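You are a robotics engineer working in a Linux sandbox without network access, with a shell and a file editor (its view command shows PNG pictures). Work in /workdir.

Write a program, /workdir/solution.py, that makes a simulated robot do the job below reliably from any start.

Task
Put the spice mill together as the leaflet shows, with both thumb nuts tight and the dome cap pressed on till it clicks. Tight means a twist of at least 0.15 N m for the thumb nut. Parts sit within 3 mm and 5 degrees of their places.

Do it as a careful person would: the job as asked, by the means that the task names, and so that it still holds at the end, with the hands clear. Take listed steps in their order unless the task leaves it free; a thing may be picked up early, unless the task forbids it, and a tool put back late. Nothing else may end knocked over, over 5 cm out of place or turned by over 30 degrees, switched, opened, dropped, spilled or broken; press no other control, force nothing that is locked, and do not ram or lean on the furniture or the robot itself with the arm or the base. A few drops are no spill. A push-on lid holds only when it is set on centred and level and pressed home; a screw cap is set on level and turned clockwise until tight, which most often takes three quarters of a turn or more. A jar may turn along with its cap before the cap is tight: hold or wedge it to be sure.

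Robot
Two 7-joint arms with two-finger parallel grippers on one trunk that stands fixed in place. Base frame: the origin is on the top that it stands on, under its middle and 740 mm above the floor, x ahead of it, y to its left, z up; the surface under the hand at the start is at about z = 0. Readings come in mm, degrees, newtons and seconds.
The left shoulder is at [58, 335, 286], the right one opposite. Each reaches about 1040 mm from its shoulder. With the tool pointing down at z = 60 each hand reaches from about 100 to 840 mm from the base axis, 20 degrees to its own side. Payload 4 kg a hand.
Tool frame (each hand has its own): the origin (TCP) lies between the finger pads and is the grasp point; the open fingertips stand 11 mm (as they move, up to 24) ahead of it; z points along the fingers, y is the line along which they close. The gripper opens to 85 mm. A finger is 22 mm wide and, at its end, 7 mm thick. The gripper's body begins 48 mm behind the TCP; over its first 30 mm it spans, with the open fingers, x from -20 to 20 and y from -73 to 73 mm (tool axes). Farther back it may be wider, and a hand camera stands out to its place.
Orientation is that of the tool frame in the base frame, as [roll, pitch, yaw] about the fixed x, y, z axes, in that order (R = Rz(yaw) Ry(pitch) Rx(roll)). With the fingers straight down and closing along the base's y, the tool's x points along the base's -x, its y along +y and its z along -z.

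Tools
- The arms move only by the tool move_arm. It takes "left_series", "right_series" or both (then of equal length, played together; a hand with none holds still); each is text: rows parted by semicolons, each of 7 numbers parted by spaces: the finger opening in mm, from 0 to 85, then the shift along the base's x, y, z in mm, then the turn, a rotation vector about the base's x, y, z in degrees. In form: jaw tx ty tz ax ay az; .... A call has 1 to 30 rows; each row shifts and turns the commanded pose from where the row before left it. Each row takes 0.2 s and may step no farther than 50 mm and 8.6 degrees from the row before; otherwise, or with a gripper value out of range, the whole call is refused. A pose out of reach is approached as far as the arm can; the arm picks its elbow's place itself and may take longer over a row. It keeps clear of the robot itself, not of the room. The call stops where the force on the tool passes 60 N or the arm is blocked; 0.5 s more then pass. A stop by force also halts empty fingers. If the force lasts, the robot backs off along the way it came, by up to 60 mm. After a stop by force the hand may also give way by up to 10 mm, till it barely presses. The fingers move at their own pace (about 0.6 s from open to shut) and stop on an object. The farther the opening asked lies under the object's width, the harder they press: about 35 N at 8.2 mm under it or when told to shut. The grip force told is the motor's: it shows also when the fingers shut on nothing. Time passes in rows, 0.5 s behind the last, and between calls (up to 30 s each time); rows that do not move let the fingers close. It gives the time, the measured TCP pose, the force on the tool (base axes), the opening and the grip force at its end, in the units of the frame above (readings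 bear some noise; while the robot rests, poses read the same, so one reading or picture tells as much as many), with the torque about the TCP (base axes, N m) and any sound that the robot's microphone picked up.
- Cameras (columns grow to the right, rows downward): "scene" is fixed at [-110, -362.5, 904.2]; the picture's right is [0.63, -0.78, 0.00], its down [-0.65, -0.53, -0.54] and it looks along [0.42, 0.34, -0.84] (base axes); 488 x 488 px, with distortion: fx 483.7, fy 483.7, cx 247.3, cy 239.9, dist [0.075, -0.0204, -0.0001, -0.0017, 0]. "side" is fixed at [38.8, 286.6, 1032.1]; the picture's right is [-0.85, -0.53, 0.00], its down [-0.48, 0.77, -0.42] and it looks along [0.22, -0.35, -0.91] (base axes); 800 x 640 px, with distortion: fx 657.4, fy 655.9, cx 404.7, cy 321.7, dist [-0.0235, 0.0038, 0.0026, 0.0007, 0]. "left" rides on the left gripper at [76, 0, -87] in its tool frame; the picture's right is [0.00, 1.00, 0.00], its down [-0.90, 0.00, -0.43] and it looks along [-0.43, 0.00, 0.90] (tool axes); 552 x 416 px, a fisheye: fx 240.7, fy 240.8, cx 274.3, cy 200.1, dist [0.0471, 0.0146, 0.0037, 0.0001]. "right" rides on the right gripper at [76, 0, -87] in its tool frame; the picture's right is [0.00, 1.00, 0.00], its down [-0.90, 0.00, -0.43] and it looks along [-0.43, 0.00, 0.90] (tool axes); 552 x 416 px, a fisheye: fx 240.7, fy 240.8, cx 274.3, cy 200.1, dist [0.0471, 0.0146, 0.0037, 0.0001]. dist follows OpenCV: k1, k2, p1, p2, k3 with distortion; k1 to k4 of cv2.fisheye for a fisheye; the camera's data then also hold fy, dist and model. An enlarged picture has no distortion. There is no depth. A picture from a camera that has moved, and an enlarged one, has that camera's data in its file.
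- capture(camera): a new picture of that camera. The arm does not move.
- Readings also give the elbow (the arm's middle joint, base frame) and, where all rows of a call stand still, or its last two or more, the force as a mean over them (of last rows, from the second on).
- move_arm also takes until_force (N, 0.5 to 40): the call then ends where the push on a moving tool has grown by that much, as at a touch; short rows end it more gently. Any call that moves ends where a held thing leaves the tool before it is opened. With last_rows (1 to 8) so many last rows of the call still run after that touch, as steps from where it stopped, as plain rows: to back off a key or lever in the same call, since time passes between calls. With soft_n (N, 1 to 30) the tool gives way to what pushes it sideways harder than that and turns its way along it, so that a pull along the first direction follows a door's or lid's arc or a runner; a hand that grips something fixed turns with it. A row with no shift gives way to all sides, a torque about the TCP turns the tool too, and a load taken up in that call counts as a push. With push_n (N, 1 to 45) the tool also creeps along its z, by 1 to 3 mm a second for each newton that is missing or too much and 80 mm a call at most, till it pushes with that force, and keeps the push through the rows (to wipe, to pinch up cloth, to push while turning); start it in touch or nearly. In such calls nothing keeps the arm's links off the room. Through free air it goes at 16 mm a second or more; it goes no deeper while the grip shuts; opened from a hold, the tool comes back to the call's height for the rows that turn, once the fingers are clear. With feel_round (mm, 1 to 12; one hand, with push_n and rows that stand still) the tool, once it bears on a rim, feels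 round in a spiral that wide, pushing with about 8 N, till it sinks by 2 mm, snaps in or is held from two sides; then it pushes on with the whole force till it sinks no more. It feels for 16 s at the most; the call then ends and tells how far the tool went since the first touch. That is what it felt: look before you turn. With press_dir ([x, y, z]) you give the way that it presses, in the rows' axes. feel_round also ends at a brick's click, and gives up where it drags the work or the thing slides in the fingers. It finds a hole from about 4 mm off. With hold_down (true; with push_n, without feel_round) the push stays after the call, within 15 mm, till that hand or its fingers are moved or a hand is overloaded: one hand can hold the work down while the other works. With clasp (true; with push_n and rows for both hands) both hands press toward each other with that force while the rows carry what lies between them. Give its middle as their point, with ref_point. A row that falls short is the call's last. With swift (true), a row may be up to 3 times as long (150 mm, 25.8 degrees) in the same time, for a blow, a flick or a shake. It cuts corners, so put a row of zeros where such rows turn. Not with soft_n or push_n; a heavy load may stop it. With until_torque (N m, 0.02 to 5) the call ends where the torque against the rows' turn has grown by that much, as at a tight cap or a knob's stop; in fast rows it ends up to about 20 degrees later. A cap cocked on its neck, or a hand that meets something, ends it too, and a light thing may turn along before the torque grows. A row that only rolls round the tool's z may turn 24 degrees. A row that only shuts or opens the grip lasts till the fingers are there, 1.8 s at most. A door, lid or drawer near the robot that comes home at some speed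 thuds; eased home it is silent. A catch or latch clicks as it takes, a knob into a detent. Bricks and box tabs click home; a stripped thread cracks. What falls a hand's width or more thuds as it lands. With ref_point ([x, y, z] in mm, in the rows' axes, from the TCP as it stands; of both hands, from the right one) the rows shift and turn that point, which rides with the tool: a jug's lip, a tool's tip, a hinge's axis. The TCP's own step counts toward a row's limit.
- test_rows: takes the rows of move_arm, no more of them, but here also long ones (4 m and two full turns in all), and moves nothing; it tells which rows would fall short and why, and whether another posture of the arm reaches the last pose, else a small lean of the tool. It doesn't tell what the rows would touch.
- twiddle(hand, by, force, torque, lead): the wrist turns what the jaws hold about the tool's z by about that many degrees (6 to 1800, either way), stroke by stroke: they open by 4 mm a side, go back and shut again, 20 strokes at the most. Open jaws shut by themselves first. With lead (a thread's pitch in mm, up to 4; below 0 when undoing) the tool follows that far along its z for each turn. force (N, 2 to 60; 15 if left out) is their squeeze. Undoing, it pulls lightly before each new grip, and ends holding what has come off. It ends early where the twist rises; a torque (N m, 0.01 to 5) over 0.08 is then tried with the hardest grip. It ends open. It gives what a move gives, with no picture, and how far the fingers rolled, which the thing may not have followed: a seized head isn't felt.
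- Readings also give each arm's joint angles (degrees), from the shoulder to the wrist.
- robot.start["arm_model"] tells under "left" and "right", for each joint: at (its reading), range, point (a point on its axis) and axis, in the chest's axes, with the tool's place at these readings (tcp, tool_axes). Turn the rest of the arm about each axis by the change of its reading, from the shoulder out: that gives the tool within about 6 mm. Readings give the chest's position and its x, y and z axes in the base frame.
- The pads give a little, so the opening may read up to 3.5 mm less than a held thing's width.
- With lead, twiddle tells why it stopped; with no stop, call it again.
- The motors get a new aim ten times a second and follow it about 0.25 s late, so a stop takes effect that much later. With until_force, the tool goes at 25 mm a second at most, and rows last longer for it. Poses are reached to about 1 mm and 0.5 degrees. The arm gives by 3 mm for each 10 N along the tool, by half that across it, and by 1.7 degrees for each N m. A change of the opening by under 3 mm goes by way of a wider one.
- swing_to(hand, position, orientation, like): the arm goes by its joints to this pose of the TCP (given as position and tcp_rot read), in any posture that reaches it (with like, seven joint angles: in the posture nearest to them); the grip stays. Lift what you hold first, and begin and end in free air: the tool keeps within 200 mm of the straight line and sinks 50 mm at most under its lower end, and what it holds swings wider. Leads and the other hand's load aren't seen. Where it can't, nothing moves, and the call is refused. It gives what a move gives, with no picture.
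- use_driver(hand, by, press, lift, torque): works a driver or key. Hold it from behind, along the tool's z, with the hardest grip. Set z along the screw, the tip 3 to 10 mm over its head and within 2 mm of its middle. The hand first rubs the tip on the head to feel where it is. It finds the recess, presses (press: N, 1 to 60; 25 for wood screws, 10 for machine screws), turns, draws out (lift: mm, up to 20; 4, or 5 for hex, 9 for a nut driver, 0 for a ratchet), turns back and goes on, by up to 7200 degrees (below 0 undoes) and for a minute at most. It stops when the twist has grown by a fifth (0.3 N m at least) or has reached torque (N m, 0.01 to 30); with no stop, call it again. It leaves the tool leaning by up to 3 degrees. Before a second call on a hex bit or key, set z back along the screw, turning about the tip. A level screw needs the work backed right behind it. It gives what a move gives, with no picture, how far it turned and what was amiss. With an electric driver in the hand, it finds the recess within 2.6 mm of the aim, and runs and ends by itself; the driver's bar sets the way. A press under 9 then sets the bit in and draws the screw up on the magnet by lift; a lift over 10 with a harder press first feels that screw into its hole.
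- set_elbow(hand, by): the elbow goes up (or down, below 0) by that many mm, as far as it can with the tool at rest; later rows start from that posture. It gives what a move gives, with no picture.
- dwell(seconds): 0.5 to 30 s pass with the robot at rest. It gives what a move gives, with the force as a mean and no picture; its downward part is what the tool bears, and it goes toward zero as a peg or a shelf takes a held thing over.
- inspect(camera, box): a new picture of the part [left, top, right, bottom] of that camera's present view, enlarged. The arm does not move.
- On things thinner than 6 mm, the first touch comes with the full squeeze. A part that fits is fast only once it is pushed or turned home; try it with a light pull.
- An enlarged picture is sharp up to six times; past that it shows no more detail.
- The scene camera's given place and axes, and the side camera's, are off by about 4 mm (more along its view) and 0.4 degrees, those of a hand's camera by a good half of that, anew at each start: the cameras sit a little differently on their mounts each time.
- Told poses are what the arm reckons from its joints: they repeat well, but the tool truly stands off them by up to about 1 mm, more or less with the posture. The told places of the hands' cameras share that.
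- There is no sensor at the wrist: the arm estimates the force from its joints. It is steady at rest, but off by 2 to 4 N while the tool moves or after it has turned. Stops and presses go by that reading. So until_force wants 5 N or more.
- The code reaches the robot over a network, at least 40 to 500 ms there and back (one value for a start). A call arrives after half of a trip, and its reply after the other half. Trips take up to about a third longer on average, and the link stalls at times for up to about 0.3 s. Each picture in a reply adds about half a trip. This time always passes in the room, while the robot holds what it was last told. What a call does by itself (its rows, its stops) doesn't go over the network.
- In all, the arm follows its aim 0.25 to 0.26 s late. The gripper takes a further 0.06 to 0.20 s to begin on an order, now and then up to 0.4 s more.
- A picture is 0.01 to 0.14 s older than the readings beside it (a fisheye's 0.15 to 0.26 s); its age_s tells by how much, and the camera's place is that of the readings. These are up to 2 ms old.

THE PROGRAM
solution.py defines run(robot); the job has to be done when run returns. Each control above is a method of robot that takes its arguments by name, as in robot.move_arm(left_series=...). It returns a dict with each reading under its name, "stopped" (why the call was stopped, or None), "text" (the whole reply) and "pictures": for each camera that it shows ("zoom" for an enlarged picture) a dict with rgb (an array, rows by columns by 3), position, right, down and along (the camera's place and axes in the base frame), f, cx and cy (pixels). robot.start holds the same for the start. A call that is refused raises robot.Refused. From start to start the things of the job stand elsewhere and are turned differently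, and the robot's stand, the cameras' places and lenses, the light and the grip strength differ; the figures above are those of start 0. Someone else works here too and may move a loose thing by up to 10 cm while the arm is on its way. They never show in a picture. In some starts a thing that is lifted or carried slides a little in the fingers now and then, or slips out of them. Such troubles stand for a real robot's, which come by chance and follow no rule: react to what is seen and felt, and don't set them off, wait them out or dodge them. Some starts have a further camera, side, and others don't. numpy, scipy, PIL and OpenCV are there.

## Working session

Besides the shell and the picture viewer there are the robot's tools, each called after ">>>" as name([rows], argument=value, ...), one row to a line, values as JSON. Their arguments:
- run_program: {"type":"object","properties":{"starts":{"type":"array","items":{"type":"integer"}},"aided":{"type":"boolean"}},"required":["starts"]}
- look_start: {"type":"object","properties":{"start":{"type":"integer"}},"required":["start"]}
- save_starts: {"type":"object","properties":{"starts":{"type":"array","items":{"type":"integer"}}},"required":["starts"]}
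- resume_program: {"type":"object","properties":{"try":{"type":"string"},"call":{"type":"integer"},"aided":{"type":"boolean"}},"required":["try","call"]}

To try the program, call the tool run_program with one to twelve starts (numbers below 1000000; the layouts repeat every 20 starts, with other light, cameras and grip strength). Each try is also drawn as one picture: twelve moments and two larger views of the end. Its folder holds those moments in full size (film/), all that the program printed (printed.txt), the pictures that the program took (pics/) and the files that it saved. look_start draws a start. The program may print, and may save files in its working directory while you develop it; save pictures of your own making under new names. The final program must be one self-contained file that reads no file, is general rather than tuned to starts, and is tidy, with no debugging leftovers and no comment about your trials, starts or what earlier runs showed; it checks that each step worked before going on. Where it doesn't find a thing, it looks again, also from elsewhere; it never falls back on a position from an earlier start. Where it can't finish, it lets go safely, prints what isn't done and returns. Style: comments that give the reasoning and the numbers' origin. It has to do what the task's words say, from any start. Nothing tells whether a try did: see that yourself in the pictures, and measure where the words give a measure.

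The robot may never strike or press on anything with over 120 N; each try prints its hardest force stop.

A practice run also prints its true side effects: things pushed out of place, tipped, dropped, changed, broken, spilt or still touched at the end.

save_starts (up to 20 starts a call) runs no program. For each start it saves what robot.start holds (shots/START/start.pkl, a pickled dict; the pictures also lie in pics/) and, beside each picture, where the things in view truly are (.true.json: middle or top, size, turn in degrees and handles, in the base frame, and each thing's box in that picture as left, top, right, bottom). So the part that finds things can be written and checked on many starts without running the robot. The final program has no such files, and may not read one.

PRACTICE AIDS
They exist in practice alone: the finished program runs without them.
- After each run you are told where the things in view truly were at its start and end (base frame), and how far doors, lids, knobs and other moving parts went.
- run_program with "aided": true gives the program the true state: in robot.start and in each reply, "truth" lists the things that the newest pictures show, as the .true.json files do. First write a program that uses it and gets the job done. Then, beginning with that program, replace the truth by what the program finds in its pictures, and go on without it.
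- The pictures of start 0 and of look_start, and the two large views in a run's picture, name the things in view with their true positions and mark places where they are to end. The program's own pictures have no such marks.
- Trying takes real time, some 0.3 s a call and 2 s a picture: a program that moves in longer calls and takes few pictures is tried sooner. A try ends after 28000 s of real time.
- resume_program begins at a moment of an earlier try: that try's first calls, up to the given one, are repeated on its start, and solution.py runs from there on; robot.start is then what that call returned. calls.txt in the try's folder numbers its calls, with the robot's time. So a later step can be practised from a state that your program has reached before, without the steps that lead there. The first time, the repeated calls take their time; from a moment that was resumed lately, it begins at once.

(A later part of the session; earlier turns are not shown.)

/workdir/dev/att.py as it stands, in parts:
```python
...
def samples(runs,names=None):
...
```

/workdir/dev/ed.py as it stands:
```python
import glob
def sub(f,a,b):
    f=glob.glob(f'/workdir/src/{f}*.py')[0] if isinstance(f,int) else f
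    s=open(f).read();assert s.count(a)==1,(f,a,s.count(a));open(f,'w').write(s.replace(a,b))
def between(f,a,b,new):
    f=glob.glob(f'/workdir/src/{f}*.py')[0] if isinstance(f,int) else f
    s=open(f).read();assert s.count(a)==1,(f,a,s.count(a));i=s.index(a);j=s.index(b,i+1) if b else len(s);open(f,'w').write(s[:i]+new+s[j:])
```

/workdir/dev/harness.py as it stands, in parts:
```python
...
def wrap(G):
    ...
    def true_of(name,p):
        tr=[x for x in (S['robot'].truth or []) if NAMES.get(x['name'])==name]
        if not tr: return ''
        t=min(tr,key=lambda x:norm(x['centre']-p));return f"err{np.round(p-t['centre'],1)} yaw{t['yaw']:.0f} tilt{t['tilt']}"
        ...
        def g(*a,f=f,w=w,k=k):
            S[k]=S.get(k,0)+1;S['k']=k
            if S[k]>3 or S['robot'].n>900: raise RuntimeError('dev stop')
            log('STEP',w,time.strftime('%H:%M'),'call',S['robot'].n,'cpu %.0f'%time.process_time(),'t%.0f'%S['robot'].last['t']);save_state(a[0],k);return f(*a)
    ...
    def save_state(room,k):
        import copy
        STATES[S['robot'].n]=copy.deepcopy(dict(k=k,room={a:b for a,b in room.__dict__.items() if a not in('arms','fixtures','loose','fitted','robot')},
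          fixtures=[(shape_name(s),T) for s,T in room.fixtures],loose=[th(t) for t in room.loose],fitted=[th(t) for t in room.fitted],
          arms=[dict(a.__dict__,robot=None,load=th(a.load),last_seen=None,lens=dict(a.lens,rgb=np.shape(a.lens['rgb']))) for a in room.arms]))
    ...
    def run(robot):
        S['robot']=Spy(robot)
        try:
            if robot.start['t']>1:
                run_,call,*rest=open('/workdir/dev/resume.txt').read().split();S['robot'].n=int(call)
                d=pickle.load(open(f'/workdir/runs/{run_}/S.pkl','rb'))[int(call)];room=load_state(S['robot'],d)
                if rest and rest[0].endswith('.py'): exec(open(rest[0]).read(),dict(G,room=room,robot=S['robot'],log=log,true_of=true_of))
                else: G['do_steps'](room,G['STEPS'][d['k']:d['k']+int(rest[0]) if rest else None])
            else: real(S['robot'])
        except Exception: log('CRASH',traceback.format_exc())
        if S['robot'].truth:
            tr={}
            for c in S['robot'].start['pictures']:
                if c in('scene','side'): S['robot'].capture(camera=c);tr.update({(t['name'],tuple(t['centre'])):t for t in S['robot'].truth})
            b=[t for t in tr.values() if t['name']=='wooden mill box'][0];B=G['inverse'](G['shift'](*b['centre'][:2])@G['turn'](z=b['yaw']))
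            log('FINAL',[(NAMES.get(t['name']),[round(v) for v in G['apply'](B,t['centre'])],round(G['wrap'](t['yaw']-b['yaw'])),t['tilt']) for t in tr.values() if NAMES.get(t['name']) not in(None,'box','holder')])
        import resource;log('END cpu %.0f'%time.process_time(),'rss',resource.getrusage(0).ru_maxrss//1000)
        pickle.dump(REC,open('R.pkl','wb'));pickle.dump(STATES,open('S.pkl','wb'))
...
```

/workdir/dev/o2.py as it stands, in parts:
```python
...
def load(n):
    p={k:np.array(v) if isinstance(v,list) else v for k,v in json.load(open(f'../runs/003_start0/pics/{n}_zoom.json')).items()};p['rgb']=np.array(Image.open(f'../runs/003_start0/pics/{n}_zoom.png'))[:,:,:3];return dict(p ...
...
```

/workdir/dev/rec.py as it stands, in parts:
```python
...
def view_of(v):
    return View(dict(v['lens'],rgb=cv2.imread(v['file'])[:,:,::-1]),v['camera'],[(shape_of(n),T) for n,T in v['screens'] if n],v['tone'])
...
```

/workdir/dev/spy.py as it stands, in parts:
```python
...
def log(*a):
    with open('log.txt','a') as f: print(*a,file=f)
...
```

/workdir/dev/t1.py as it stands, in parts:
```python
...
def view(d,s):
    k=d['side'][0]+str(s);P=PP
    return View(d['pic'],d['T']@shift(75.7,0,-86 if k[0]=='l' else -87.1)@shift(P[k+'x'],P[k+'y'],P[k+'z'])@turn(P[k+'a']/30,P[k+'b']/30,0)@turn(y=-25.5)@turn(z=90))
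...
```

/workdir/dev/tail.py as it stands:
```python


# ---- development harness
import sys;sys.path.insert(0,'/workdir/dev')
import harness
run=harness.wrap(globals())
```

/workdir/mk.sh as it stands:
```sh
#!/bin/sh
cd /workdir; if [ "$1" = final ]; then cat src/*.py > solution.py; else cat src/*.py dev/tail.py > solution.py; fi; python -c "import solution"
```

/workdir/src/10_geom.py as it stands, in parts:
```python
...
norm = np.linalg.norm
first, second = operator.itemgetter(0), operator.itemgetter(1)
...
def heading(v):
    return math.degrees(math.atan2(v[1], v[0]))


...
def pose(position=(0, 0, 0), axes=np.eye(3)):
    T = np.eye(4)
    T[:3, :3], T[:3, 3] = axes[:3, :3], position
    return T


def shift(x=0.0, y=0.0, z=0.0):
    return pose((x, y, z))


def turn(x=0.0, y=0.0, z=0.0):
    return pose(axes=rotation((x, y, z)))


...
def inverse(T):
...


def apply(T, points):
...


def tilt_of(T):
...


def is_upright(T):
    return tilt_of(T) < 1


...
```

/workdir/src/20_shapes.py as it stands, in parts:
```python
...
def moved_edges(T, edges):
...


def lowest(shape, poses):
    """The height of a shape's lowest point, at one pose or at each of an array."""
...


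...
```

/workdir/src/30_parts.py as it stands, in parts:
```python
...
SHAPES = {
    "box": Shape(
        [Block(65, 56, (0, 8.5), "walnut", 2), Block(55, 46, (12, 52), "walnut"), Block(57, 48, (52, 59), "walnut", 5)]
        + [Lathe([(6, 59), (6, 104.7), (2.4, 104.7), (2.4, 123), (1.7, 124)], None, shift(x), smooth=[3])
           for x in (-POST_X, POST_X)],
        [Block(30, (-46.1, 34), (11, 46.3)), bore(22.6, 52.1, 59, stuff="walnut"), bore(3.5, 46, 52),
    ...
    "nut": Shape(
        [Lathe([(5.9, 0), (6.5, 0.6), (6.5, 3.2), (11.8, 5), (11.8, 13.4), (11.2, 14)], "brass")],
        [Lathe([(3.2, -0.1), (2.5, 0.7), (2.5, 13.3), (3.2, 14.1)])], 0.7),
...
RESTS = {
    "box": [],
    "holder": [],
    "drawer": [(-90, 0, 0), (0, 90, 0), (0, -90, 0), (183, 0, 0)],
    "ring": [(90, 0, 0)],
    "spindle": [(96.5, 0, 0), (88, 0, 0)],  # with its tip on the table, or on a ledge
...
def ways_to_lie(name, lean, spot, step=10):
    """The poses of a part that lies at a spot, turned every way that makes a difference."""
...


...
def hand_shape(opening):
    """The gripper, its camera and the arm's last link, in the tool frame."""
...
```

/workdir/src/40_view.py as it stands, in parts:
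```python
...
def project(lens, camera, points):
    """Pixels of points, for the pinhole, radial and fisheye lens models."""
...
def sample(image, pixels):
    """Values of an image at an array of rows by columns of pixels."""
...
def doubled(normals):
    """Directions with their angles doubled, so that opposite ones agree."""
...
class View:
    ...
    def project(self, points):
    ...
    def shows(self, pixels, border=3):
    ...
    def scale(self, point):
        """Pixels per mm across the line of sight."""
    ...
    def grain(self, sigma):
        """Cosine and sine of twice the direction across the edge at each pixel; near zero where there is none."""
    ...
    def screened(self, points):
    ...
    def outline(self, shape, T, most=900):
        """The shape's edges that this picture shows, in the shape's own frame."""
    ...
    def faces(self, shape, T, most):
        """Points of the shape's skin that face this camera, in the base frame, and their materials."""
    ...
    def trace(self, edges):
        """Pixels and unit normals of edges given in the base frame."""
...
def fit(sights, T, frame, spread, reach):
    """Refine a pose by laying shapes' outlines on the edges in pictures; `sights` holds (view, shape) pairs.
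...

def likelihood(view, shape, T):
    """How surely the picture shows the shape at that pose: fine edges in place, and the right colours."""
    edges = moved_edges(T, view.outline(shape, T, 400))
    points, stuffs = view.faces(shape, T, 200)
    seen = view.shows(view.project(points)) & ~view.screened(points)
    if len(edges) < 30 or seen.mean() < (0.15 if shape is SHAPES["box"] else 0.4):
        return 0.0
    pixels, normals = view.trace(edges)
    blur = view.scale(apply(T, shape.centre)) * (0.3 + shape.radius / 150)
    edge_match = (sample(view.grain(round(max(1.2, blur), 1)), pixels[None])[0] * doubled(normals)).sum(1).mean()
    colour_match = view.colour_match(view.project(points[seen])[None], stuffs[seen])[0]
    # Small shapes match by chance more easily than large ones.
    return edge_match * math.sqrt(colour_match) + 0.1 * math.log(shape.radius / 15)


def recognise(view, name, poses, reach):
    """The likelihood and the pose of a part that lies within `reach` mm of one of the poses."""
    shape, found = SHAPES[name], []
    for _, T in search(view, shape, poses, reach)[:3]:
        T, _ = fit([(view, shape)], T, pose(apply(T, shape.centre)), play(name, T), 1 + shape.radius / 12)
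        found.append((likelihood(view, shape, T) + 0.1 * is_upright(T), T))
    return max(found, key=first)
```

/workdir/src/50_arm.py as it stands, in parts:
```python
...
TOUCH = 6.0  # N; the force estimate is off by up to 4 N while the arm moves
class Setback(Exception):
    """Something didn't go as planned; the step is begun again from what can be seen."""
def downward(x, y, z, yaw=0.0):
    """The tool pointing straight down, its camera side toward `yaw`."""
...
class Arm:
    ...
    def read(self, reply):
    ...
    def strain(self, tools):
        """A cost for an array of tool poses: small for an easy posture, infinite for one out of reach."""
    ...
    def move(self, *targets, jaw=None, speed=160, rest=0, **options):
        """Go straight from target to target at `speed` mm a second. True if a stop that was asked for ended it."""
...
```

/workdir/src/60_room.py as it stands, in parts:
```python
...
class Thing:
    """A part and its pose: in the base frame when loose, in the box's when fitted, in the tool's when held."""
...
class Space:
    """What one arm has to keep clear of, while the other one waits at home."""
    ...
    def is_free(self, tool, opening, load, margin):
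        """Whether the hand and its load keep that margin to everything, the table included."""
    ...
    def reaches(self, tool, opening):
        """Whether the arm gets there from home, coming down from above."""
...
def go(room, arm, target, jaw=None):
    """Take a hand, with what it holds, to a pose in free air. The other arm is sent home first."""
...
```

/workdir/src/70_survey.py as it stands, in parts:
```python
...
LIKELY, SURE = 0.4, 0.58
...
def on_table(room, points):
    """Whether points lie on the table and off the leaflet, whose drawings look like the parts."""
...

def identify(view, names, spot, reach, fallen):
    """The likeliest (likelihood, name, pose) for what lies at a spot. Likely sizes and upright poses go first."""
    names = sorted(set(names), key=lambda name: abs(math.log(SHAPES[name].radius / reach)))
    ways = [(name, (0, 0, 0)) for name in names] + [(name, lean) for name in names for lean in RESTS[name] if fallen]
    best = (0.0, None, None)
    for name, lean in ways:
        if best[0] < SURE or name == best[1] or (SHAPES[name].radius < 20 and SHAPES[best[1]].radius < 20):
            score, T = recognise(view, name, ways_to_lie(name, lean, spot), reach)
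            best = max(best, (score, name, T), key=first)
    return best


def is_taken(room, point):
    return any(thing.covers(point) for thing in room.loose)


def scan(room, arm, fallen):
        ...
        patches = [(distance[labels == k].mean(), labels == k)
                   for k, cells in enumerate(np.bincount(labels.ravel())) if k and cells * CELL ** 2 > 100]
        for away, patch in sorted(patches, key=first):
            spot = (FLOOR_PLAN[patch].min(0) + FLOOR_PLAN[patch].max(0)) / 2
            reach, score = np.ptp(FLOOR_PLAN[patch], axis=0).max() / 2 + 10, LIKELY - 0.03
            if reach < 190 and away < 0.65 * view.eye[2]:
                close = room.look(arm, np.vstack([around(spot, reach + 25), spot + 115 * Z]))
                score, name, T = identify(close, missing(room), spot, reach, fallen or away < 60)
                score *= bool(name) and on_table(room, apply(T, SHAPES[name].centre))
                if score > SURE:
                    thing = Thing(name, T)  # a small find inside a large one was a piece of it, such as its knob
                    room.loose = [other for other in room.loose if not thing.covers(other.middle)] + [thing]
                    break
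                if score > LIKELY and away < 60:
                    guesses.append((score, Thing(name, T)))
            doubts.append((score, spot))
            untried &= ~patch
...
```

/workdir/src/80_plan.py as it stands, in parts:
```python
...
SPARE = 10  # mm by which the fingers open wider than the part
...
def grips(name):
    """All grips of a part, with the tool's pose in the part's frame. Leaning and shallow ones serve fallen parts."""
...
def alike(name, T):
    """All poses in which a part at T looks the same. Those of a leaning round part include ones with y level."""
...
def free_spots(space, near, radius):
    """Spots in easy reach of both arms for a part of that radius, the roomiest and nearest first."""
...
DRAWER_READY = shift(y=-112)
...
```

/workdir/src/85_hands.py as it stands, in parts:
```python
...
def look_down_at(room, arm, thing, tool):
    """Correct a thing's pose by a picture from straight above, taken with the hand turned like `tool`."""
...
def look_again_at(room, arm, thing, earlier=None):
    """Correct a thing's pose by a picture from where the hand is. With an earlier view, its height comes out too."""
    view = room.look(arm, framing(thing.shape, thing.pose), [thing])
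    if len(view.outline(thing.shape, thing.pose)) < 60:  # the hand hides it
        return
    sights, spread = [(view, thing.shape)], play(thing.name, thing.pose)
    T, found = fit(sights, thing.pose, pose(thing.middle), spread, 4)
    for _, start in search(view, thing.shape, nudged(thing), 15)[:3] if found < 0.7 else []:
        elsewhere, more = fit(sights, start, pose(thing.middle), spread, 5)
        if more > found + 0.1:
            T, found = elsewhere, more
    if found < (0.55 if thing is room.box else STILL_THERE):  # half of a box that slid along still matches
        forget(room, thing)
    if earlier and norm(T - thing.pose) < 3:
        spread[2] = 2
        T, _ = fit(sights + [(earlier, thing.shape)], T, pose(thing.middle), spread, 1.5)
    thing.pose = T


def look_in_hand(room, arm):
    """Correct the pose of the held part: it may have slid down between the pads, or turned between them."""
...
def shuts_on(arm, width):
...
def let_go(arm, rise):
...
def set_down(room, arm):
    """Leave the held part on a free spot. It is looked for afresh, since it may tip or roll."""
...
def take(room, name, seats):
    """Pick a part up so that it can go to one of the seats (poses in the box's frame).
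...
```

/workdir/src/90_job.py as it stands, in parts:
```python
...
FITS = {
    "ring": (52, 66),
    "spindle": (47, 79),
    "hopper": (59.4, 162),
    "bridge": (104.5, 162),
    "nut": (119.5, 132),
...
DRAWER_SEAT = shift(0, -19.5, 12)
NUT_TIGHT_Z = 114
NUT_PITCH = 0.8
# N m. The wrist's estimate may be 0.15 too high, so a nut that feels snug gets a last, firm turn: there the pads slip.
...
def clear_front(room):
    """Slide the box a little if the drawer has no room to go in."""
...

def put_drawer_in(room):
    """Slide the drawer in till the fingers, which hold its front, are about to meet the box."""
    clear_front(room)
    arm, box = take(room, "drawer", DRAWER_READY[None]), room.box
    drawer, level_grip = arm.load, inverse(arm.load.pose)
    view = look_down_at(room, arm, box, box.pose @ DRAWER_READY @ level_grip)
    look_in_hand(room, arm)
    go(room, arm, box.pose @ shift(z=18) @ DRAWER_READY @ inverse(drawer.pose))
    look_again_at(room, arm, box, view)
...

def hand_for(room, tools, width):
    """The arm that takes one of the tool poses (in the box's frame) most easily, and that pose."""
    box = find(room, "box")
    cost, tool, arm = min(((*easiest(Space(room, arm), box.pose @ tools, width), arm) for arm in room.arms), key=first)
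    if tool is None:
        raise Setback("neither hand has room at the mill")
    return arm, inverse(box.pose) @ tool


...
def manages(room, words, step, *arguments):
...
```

View /tmp/m.png

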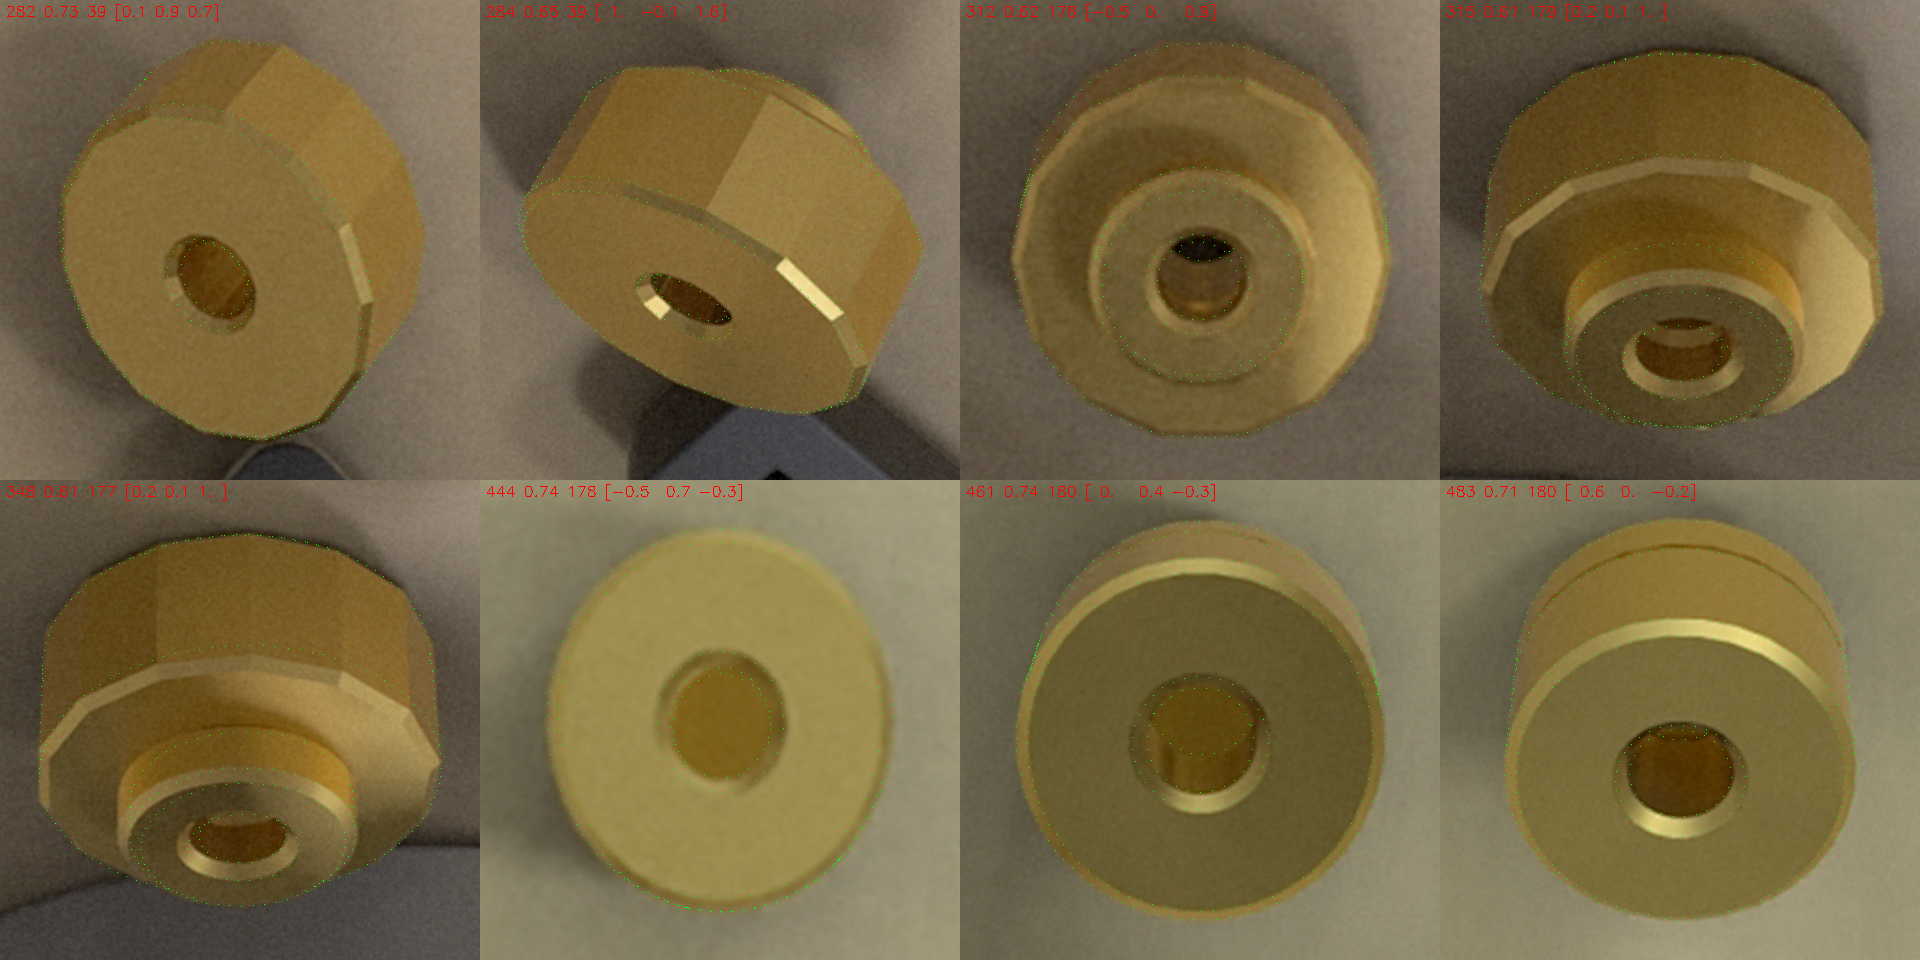

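```bash
cd /workdir/dev; python - <<'E'
from ed import *
sub(30,"(5.9, 0), (6.5, 0.6), (6.5, 3.2), (11.8, 5),","(6.1, 0), (6.7, 0.6), (6.7, 3), (11.2, 4.4), (11.8, 5),")
E
cat > /tmp/a.py <<'E'
import sys;sys.path.insert(0,'/workdir/dev')
from att import *
def explained(view,shape,T):
    px=view.project(apply(T,view.outline(shape,T,2000)[:,:3])).round().astype(np.int32)
    if len(px)<12: return 0
    sc=view.scale(apply(T,shape.centre));blur=sc*(0.3+shape.radius/150)
    g=norm(view.grain(round(max(1.2,blur),1)),axis=-1)
    inside=np.zeros(g.shape,np.uint8);cv2.fillConvexPoly(inside,cv2.convexHull(px),1)
    m=np.ones(g.shape,np.uint8);m[px[:,1],px[:,0]]=0;d=cv2.distanceTransform(m,cv2.DIST_L2,3)
    plain=(inside>0)&(d>2.2*blur)
    return g[plain].mean()
k=0
for r,t in samples(['034','033_start[38]'],['nut','cap']):
    n=r['views'][0]['n'];k+=1
    if t['tilt']<5 and k%3: continue
    v=view_of(r['views'][0]);name=r['name'];row=[]
    for lean in [(0,0,0)]+RESTS[name]:
        s,T=recognise(v,name,ways_to_lie(name,lean,np.array(t['centre'])*(1,1,0)),8)
        _,f=fit([(v,SHAPES[name])],T,T,[0]*6,0.6)
        row.append(f"{lean[0]}: {s-0.1*is_upright(T):.2f} {f:.2f} {explained(v,SHAPES[name],T):.2f}")
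    print(r['run'][9:],n,r['who'][:6],name,t['tilt'],'|',' | '.join(row))
E
python /tmp/a.py | sort -k4,5 -s
```

```text
3 428 look_a cap 0 | 0: 0.72 0.96 0.05 | 90: 0.44 0.58 0.25 | 125: 0.44 0.53 0.22 | 180: 0.49 0.66 0.20
8 50 scan cap 0 | 0: 0.69 0.96 0.07 | 90: 0.32 0.60 0.26 | 125: 0.44 0.64 0.23 | 180: 0.54 0.78 0.18
8 415 scan cap 0 | 0: 0.71 0.94 0.05 | 90: 0.24 0.52 0.25 | 125: 0.30 0.54 0.27 | 180: 0.57 0.81 0.18
10 26 scan cap 0 | 0: 0.64 0.91 0.09 | 90: 0.35 0.60 0.23 | 125: 0.42 0.64 0.20 | 180: 0.50 0.73 0.16
18 26 scan cap 0 | 0: 0.56 0.83 0.07 | 90: 0.23 0.50 0.17 | 125: 0.31 0.52 0.17 | 180: 0.50 0.76 0.09
2 427 look_d cap 0 | 0: 0.70 0.93 0.05 | 90: 0.41 0.51 0.22 | 125: 0.43 0.54 0.19 | 180: 0.49 0.64 0.16
2 440 scan cap 180 | 0: 0.65 0.84 0.23 | 90: 0.25 0.61 0.26 | 125: 0.27 0.54 0.38 | 180: 0.73 0.86 0.03
2 444 look_d cap 180 | 0: 0.58 0.77 0.20 | 90: 0.17 0.52 0.20 | 125: 0.22 0.47 0.27 | 180: 0.74 0.82 0.02
2 454 scan cap 180 | 0: 0.58 0.72 0.30 | 90: 0.27 0.57 0.39 | 125: 0.42 0.67 0.33 | 180: 0.74 0.85 0.06
2 459 look_d cap 180 | 0: 0.55 0.70 0.22 | 90: 0.19 0.48 0.22 | 125: 0.24 0.45 0.30 | 180: 0.75 0.95 0.02
2 461 look_a cap 180 | 0: 0.63 0.83 0.19 | 90: 0.26 0.51 0.27 | 125: 0.31 0.52 0.30 | 180: 0.74 0.95 0.03
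2 476 scan cap 180 | 0: 0.62 0.81 0.21 | 90: 0.21 0.53 0.27 | 125: 0.28 0.53 0.34 | 180: 0.69 0.92 0.05
2 480 look_d cap 180 | 0: 0.59 0.77 0.20 | 90: 0.18 0.47 0.19 | 125: 0.21 0.41 0.25 | 180: 0.73 0.79 0.02
2 483 look_a cap 180 | 0: 0.50 0.73 0.20 | 90: 0.44 0.67 0.28 | 125: 0.43 0.59 0.27 | 180: 0.71 0.97 0.05
3 46 scan nut 0 | 0: 0.75 0.94 0.07 | 40: 0.45 0.63 0.20 | 90: 0.36 0.56 0.21 | 180: 0.41 0.58 0.13
3 314 look_d nut 0 | 0: 0.74 0.87 0.02 | 40: 0.41 0.55 0.13 | 90: 0.09 0.27 0.19 | 180: 0.42 0.55 0.02
8 298 look_d nut 0 | 0: 0.71 0.75 0.04 | 40: 0.41 0.60 0.14 | 90: 0.10 0.30 0.21 | 180: 0.41 0.55 0.04
0 28 scan nut 0 | 0: 0.69 0.89 0.03 | 40: 0.49 0.71 0.04 | 90: 0.22 0.48 0.14 | 180: 0.41 0.56 0.08
0 208 look_d nut 0 | 0: 0.76 0.92 0.01 | 40: 0.41 0.52 0.13 | 90: 0.09 0.29 0.19 | 180: 0.45 0.58 0.01
0 268 look_a nut 0 | 0: 0.71 0.97 0.04 | 40: 0.51 0.64 0.16 | 90: 0.37 0.53 0.14 | 180: 0.40 0.60 0.09
10 219 look_d nut 0 | 0: 0.72 0.86 0.01 | 40: 0.41 0.50 0.13 | 90: 0.10 0.27 0.18 | 180: 0.41 0.55 0.01
10 270 look_a nut 0 | 0: 0.74 0.96 0.04 | 40: 0.51 0.60 0.19 | 90: 0.40 0.50 0.17 | 180: 0.43 0.58 0.10
16 29 scan nut 0 | 0: 0.63 0.96 0.11 | 40: 0.37 0.71 0.29 | 90: 0.24 0.59 0.30 | 180: 0.35 0.64 0.16
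18 203 look_d nut 0 | 0: 0.74 0.89 0.03 | 40: 0.42 0.58 0.14 | 90: 0.10 0.33 0.21 | 180: 0.44 0.61 0.03
18 260 look_a nut 0 | 0: 0.74 0.95 0.05 | 40: 0.53 0.66 0.17 | 90: 0.40 0.55 0.15 | 180: 0.40 0.61 0.11
2 42 scan nut 0 | 0: 0.57 0.98 0.13 | 40: 0.34 0.68 0.30 | 90: 0.31 0.72 0.29 | 180: 0.33 0.65 0.17
2 259 look_d nut 0 | 0: 0.56 0.95 0.07 | 40: 0.30 0.61 0.26 | 90: 0.19 0.43 0.26 | 180: 0.32 0.60 0.12
2 273 look_d nut 0 | 0: 0.58 0.96 0.06 | 40: 0.30 0.56 0.26 | 90: 0.19 0.47 0.27 | 180: 0.32 0.60 0.12
2 295 look_d nut 0 | 0: 0.72 0.84 0.02 | 40: 0.41 0.51 0.13 | 90: 0.09 0.23 0.19 | 180: 0.44 0.56 0.02
2 314 look_d nut 0 | 0: 0.74 0.85 0.02 | 40: 0.41 0.53 0.14 | 90: 0.08 0.26 0.21 | 180: 0.43 0.53 0.02
9 42 scan nut 0 | 0: 0.65 0.88 0.05 | 40: 0.46 0.69 0.05 | 90: 0.26 0.47 0.12 | 180: 0.38 0.57 0.11
9 206 look_a nut 0 | 0: 0.76 0.93 0.07 | 40: 0.54 0.65 0.20 | 90: 0.40 0.53 0.18 | 180: 0.40 0.53 0.15
9 263 look_a nut 0 | 0: 0.72 0.94 0.06 | 40: 0.54 0.65 0.19 | 90: 0.40 0.51 0.17 | 180: 0.42 0.60 0.12
18 309 scan nut 180 | 0: 0.66 0.87 0.26 | 40: 0.49 0.72 0.33 | 90: 0.25 0.54 0.32 | 180: 0.58 0.86 0.15
18 312 look_d nut 180 | 0: 0.67 0.90 0.31 | 40: 0.47 0.74 0.36 | 90: 0.22 0.55 0.37 | 180: 0.62 0.88 0.25
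18 315 look_a nut 180 | 0: 0.52 0.68 0.38 | 40: 0.41 0.70 0.46 | 90: 0.37 0.72 0.42 | 180: 0.62 0.93 0.28
18 325 scan nut 180 | 0: 0.60 0.80 0.29 | 40: 0.43 0.76 0.34 | 90: 0.19 0.57 0.35 | 180: 0.50 0.84 0.23
18 328 look_d nut 180 | 0: 0.40 0.73 0.35 | 40: 0.22 0.56 0.33 | 90: 0.28 0.65 0.31 | 180: 0.31 0.83 0.30
18 342 scan nut 180 | 0: 0.63 0.90 0.33 | 40: 0.49 0.81 0.38 | 90: 0.32 0.69 0.39 | 180: 0.62 0.96 0.21
18 345 look_d nut 180 | 0: 0.69 0.85 0.30 | 40: 0.46 0.73 0.37 | 90: 0.22 0.50 0.38 | 180: 0.60 0.85 0.25
18 348 look_a nut 180 | 0: 0.50 0.77 0.39 | 40: 0.34 0.66 0.45 | 90: 0.29 0.66 0.43 | 180: 0.64 0.90 0.27
18 275 scan nut 39 | 0: 0.38 0.55 0.21 | 40: 0.68 0.89 0.10 | 90: 0.19 0.51 0.28 | 180: 0.34 0.55 0.19
18 279 scan nut 39 | 0: 0.40 0.52 0.21 | 40: 0.69 0.91 0.10 | 90: 0.24 0.45 0.26 | 180: 0.27 0.41 0.21
18 282 look_d nut 39 | 0: 0.39 0.45 0.16 | 40: 0.73 0.94 0.07 | 90: 0.09 0.38 0.16 | 180: 0.21 0.38 0.14
18 284 look_a nut 39 | 0: 0.21 0.46 0.29 | 40: 0.64 0.93 0.09 | 90: 0.39 0.68 0.20 | 180: 0.16 0.39 0.21
```

```bash
cd /workdir/dev; cat > /tmp/a.py <<'E'
import sys;sys.path.insert(0,'/workdir/dev')
from att import *
def evid(view,shape,T,sc):
    edges = moved_edges(T, view.outline(shape, T, 2000))
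    if len(edges)<12: return [0]*3
    pixels, normals = view.trace(edges)
    blur = sc * (0.3 + shape.radius / 150)
    m = (sample(view.grain(round(max(1.2, blur), 1)), pixels[None])[0] * doubled(normals)).sum(1)
    w=1/(cdist(pixels,pixels)<4*blur).sum(1)
    return [((m-th)*w).sum() for th in(0.1,0.2,0.3)]
k=0
for r,t in samples(['034','033_start[38]'],['nut','cap']):
    n=r['views'][0]['n'];k+=1
    if t['tilt']<5 and k%6: continue
    v=view_of(r['views'][0]);name=r['name'];row=[]
    for lean in [(0,0,0)]+RESTS[name]:
        s,T=recognise(v,name,ways_to_lie(name,lean,np.array(t['centre'])*(1,1,0)),8)
        row.append(f"{lean[0]}: "+' '.join('%4.1f'%e for e in evid(v,SHAPES[name],T,v.scale(np.array(t['centre'])))))
    print(r['run'][9:],n,r['who'][:6],name,t['tilt'],'|',' | '.join(row))
E
python /tmp/a.py | sort -k4,5 -s
```

```text
8 50 scan cap 0 | 0: 24.8 21.1 17.3 | 90:  9.2  5.6  1.9 | 125: 14.3 10.5  6.6 | 180: 16.9 13.3  9.6
8 415 scan cap 0 | 0: 23.4 20.0 16.6 | 90:  7.6  4.2  0.8 | 125:  9.5  5.6  1.6 | 180: 16.5 13.2  9.9
10 26 scan cap 0 | 0: 22.8 19.0 15.2 | 90:  9.3  5.8  2.2 | 125: 13.4  9.6  5.8 | 180: 15.2 11.6  7.9
18 26 scan cap 0 | 0: 16.5 13.0  9.6 | 90:  7.1  3.6  0.0 | 125:  9.8  5.7  1.6 | 180: 14.1 10.6  7.1
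2 427 look_d cap 0 | 0: 25.7 21.7 17.7 | 90: 11.8  8.0  4.2 | 125: 13.6  9.8  6.0 | 180: 17.1 13.1  9.1
2 440 scan cap 180 | 0: 15.9 12.9 10.0 | 90:  5.1  2.0 -1.1 | 125:  7.8  3.9  0.0 | 180: 19.7 16.8 13.9
2 444 look_d cap 180 | 0: 12.9 10.0  7.2 | 90:  4.4  1.3 -1.9 | 125:  6.6  2.5 -1.5 | 180: 17.7 15.0 12.3
2 454 scan cap 180 | 0: 19.0 15.4 11.8 | 90: 10.4  6.4  2.4 | 125: 15.4 11.6  7.7 | 180: 24.2 20.7 17.3
2 459 look_d cap 180 | 0: 12.9 10.0  7.2 | 90:  5.2  2.0 -1.2 | 125:  7.2  3.2 -0.8 | 180: 18.2 15.5 12.9
2 461 look_a cap 180 | 0: 15.7 12.6  9.5 | 90:  8.0  4.7  1.4 | 125:  9.5  5.6  1.8 | 180: 21.2 18.1 14.9
2 476 scan cap 180 | 0: 16.1 13.0  9.9 | 90:  6.6  3.2 -0.1 | 125:  8.2  4.3  0.4 | 180: 17.4 14.9 12.3
2 480 look_d cap 180 | 0: 12.8 10.0  7.2 | 90:  5.0  1.9 -1.3 | 125:  6.3  2.2 -1.9 | 180: 17.5 14.9 12.2
2 483 look_a cap 180 | 0: 15.2 11.5  7.8 | 90: 11.6  8.1  4.7 | 125: 13.7 10.2  6.6 | 180: 24.2 20.5 16.8
3 314 look_d nut 0 | 0: 20.7 17.4 14.2 | 40: 14.9 10.7  6.6 | 90:  2.6 -0.4 -3.5 | 180: 17.4 12.6  7.9
0 208 look_d nut 0 | 0: 21.7 18.5 15.2 | 40: 14.4 10.4  6.5 | 90:  2.6 -0.5 -3.7 | 180: 18.4 13.7  9.0
10 270 look_a nut 0 | 0: 25.8 22.0 18.2 | 40: 13.3 10.3  7.2 | 90: 11.8  8.3  4.7 | 180: 19.5 14.3  9.1
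18 260 look_a nut 0 | 0: 25.5 21.8 18.0 | 40: 14.5 11.4  8.3 | 90: 12.4  8.8  5.2 | 180: 18.7 13.5  8.3
2 259 look_d nut 0 | 0: 31.9 27.8 23.8 | 40: 16.4 12.9  9.4 | 90:  9.2  5.4  1.6 | 180: 24.7 19.1 13.4
2 295 look_d nut 0 | 0: 20.7 17.4 14.1 | 40: 14.5 10.5  6.4 | 90:  2.5 -0.6 -3.7 | 180: 17.5 12.8  8.0
9 42 scan nut 0 | 0: 28.5 23.6 18.6 | 40: 19.9 14.8  9.8 | 90:  8.3  3.7 -0.9 | 180: 21.1 14.3  7.6
9 263 look_a nut 0 | 0: 24.9 21.1 17.4 | 40: 14.7 11.6  8.5 | 90: 11.5  7.9  4.3 | 180: 19.7 14.4  9.2
18 309 scan nut 180 | 0: 22.0 18.4 14.7 | 40: 16.0 12.3  8.6 | 90:  5.9  2.3 -1.4 | 180: 26.3 21.3 16.3
18 312 look_d nut 180 | 0: 21.8 18.3 14.7 | 40: 15.4 11.7  8.0 | 90:  5.6  2.0 -1.6 | 180: 26.0 21.1 16.2
18 315 look_a nut 180 | 0: 21.3 17.6 13.9 | 40: 12.3  9.3  6.3 | 90: 15.0 11.3  7.6 | 180: 28.3 23.6 18.8
18 325 scan nut 180 | 0: 14.5 11.7  8.9 | 40:  9.2  6.4  3.6 | 90:  4.3  1.2 -2.0 | 180: 16.1 12.3  8.6
18 328 look_d nut 180 | 0:  8.7  6.5  4.3 | 40:  7.4  4.2  1.0 | 90:  9.5  6.9  4.2 | 180:  7.5  4.3  1.0
18 342 scan nut 180 | 0: 21.8 18.0 14.2 | 40: 16.8 13.0  9.2 | 90:  8.8  5.2  1.6 | 180: 29.4 24.2 19.0
18 345 look_d nut 180 | 0: 21.5 18.0 14.5 | 40: 15.4 11.6  7.9 | 90:  5.9  2.3 -1.3 | 180: 25.2 20.3 15.5
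18 348 look_a nut 180 | 0: 20.6 16.9 13.1 | 40: 11.1  7.8  4.5 | 90:  9.5  5.6  1.7 | 180: 28.5 23.9 19.2
18 275 scan nut 39 | 0: 11.8  8.3  4.7 | 40: 23.7 19.9 16.0 | 90:  5.2  1.9 -1.4 | 180: 12.8  8.0  3.2
18 279 scan nut 39 | 0: 11.8  8.3  4.8 | 40: 23.0 19.3 15.7 | 90:  5.4  1.9 -1.7 | 180: 10.1  5.3  0.5
18 282 look_d nut 39 | 0: 11.6  8.4  5.3 | 40: 26.2 22.2 18.2 | 90:  3.1  0.1 -3.0 | 180:  7.4  3.1 -1.3
18 284 look_a nut 39 | 0:  7.4  3.7 -0.0 | 40: 21.5 18.0 14.5 | 90: 12.1  8.6  5.1 | 180:  5.7  0.7 -4.4
```

```bash
cd /workdir/dev; python - <<'E'
from ed import *
between(40,"def likelihood(view","def recognise",'''def edge_matches(view, shape, T, most):
    """How well an edge runs along each point of the outline (-1 to 1), and the points in units of the blur used."""
    edges = moved_edges(T, view.outline(shape, T, most))
    if len(edges) < 30:
        return np.zeros(1), np.zeros((1, 2))
    pixels, normals = view.trace(edges)
    blur = round(max(1.2, view.scale(apply(T, shape.centre)) * (0.3 + shape.radius / 150)), 1)
    return (sample(view.grain(blur), pixels[None])[0] * doubled(normals)).sum(1), pixels / blur


def likelihood(view, shape, T):
    """How surely the picture shows the shape at that pose: fine edges in place, and the right colours."""
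    points, stuffs = view.faces(shape, T, 200)
    seen = view.shows(view.project(points)) & ~view.screened(points)
    if seen.sum() <= len(seen) * (0.15 if shape is SHAPES["box"] else 0.4):
        return 0.0
    colour_match = view.colour_match(view.project(points[seen])[None], stuffs[seen])[0]
    # Small shapes match by chance more easily than large ones.
    return edge_matches(view, shape, T, 400)[0].mean() * math.sqrt(colour_match) + 0.1 * math.log(shape.radius / 15)


def evidence(view, shape, T):
    """The length of edge that a pose explains. This tells a nut upside down, which shows all that an upright one does."""
    matches, points = edge_matches(view, shape, T, 1500)
    return ((matches - 0.15) / (cdist(points, points) < 4).sum(1)).sum()


''')
between(70,"def identify","def is_taken",'''def identify(view, names, spot, reach, fallen):
    """The likeliest (likelihood, name, pose) for what lies at a spot. Likely sizes and upright poses go first."""
    names = sorted(set(names), key=lambda name: abs(math.log(SHAPES[name].radius / reach)))
    ways = [(name, (0, 0, 0)) for name in names] + [(name, lean) for name in names for lean in RESTS[name] if fallen]
    top, best, finds = -np.inf, None, []
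    for name, lean in ways:
        if top < SURE or name == best or max(SHAPES[name].radius, SHAPES[best].radius) < 20:
            score, T = recognise(view, name, ways_to_lie(name, lean, spot), reach)
            finds.append((score, name, T))
            top, best, _ = max(finds, key=first)
    poses = [T for score, name, T in finds if name == best and score > top - 0.25]
    return top, best, max(poses, key=lambda T: evidence(view, SHAPES[best], T))


''')
sub(70,"score *= bool(name) and on_table(room, apply(T, SHAPES[name].centre))","score *= on_table(room, apply(T, SHAPES[name].centre))")
sub(85,"""    if len(view.outline(thing.shape, thing.pose)) < 60:  # the hand hides it
        return
""","""    if len(view.outline(thing.shape, thing.pose)) < 60:  # the hand hides it
        return
    if thing.name in room.last_seen and thing.shape.radius < 20:  # how a small part has fallen shows best aslant
        _, _, T = identify(view, [thing.name], thing.middle * (1, 1, 0) + lowest(thing.shape, thing.pose) * Z, 8, True)
        if abs(tilt_of(T) - tilt_of(thing.pose)) > 25 and likelihood(view, thing.shape, T) > LIKELY:
            thing.pose = T
            raise Setback(f"the {thing.name} lies otherwise than it seemed from above")
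""")
between(90,"def put_drawer_in","def hand_for",'''def level_drawer(room, arm, grip):
    """Let the drawer stand on the table in front of the box, and grip it anew.

    With 2.3 mm of headroom it has to be level to under a degree. No picture tells that, but the table makes it so.
    """
    drawer, ready = arm.load, room.box.pose @ DRAWER_READY
    arm.move(ready @ inverse(drawer.pose), speed=10, rest=1, until_force=TOUCH)
    arm.load, room.last_seen["drawer"] = None, ready[:3, 3]
    arm.move(jaw=drawer.width + SPARE, rest=1)
    arm.move(ready @ grip, rest=2)
    if not shuts_on(arm, drawer.width):
        raise Setback("the drawer wasn't between the fingers")
    arm.load, drawer.pose = drawer, inverse(shift(z=arm.tool[2, 3] - arm.aim[2, 3]) @ grip)


def drawer_slides_in(room, arm, height):
    """Slide the drawer in at that height. The light box gives way before a touch is felt, so it is watched instead."""
    def tool_at(depth):
        return room.box.pose @ shift(0, depth, height) @ DRAWER_READY @ inverse(arm.load.pose)

    arm.move(tool_at(0), speed=30)
    is_in = False
    try:
        for depth in (20, 48, DRAWER_DEPTH):
            before = room.box.pose
            stopped = arm.move(tool_at(depth), speed=15, rest=1, until_force=2 * TOUCH)
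            look_again_at(room, arm, room.box)
            if stopped or (inverse(before) @ room.box.pose)[1, 3] > depth / 6:
                return False
        is_in = True
    finally:
        if arm.load and not is_in:
            arm.move(tool_at(0), speed=30)
    return True


def put_drawer_in(room):
    clear_front(room)
    arm, box = take(room, "drawer", DRAWER_READY[None]), room.box
    grip = min((grip.tool for grip in grips("drawer") if grip.for_fitting), key=lambda T: norm(inverse(T) - arm.load.pose))
    view = look_down_at(room, arm, box, box.pose @ DRAWER_READY @ grip)
    look_in_hand(room, arm)
    go(room, arm, box.pose @ shift(z=18) @ DRAWER_READY @ inverse(arm.load.pose))
    look_again_at(room, arm, box, view)
    for height in (12.8, 12.1, 13.5, 11.5):  # the opening's floor is at 12 mm; the arm may be half a millimetre off
        level_drawer(room, arm, grip)
        if drawer_slides_in(room, arm, height):
            let_go(arm, 60)
            room.fitted.append(Thing("drawer", shift(0, DRAWER_DEPTH, 12) @ DRAWER_READY))
            return
    raise Setback("the drawer catches on the box")


''')
sub(90,"NUT_TIGHT_Z = 114\n","DRAWER_DEPTH = 78  # mm from DRAWER_READY; any further, and the fingers that hold the drawer's front would meet the box\nNUT_TIGHT_Z = 114\n")
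sub('/workdir/dev/harness.py',"""            else: real(S['robot'])
""","""            elif open('/workdir/dev/mode.txt').read().strip():
                room=G['Room'](S['robot']);G['do_steps'](room,G['STEPS'][:2]);exec(open(open('/workdir/dev/mode.txt').read().strip()).read(),dict(G,room=room,robot=S['robot'],log=log,true_of=true_of,save_state=save_state))
            else: real(S['robot'])
""")
sub('/workdir/dev/harness.py',"S[k]>3 or S['robot'].n>900","S[k]>5 or S['robot'].n>1200")
E
cat > juggle.py <<'E'
rng=np.random.default_rng(int(room.box.pose[0,3]*1000)%100000)
def juggle(room,name,last):
    log('STEP juggle',name,'call',robot.n);save_state(room,2)
    arm=take(room,name,DRAWER_READY[None] if name=='drawer' else alike(name,shift(42*(name=='nut'),0,FITS[name][0])))
    spot=free_spots(Space(room,arm),arm.tool[:3,3],arm.load.shape.radius)[0]
    look_in_hand(room,arm)
    log('HELD',name,true_of(name,apply(arm.tool@arm.load.pose,arm.load.shape.centre)),'thinks tilt',round(tilt_of(arm.tool@arm.load.pose)))
    if last: return set_down(room,arm)
    for _ in range(30):
        T=downward(spot[0],spot[1],0,heading(spot-arm.shoulder)+rng.uniform(-60,60))@turn(y=rng.choice([-1,1])*rng.uniform(35,55))
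        T[2,3]=rng.uniform(35,80)-min(lowest(arm.load.shape,T@arm.load.pose),lowest(hand_shape(20),T))
        sp=Space(room,arm)
        if arm.strain(T)<np.inf and sp.is_free(T,60,arm.load,15) and sp.reaches(T,60): break
    else: return set_down(room,arm)
    go(room,arm,T);arm.load=None;arm.move(jaw=min(85,arm.opening+25),rest=8);room.last_seen[name]=spot
import os
names=open('/workdir/dev/names.txt').read().split()
for k,name in enumerate(names):
    if robot.n<1000: manages(room,'juggle '+name,juggle,name,name not in names[k+1:]) or manages(room,'let go',recover)
E
echo "nut cap collar crank bridge ring hopper drawer spindle nut nut cap collar crank bridge ring hopper drawer spindle nut cap collar crank nut cap" > names.txt; echo /workdir/dev/juggle.py > mode.txt; cd ..; ./mk.sh
```

```text
(no output)
```

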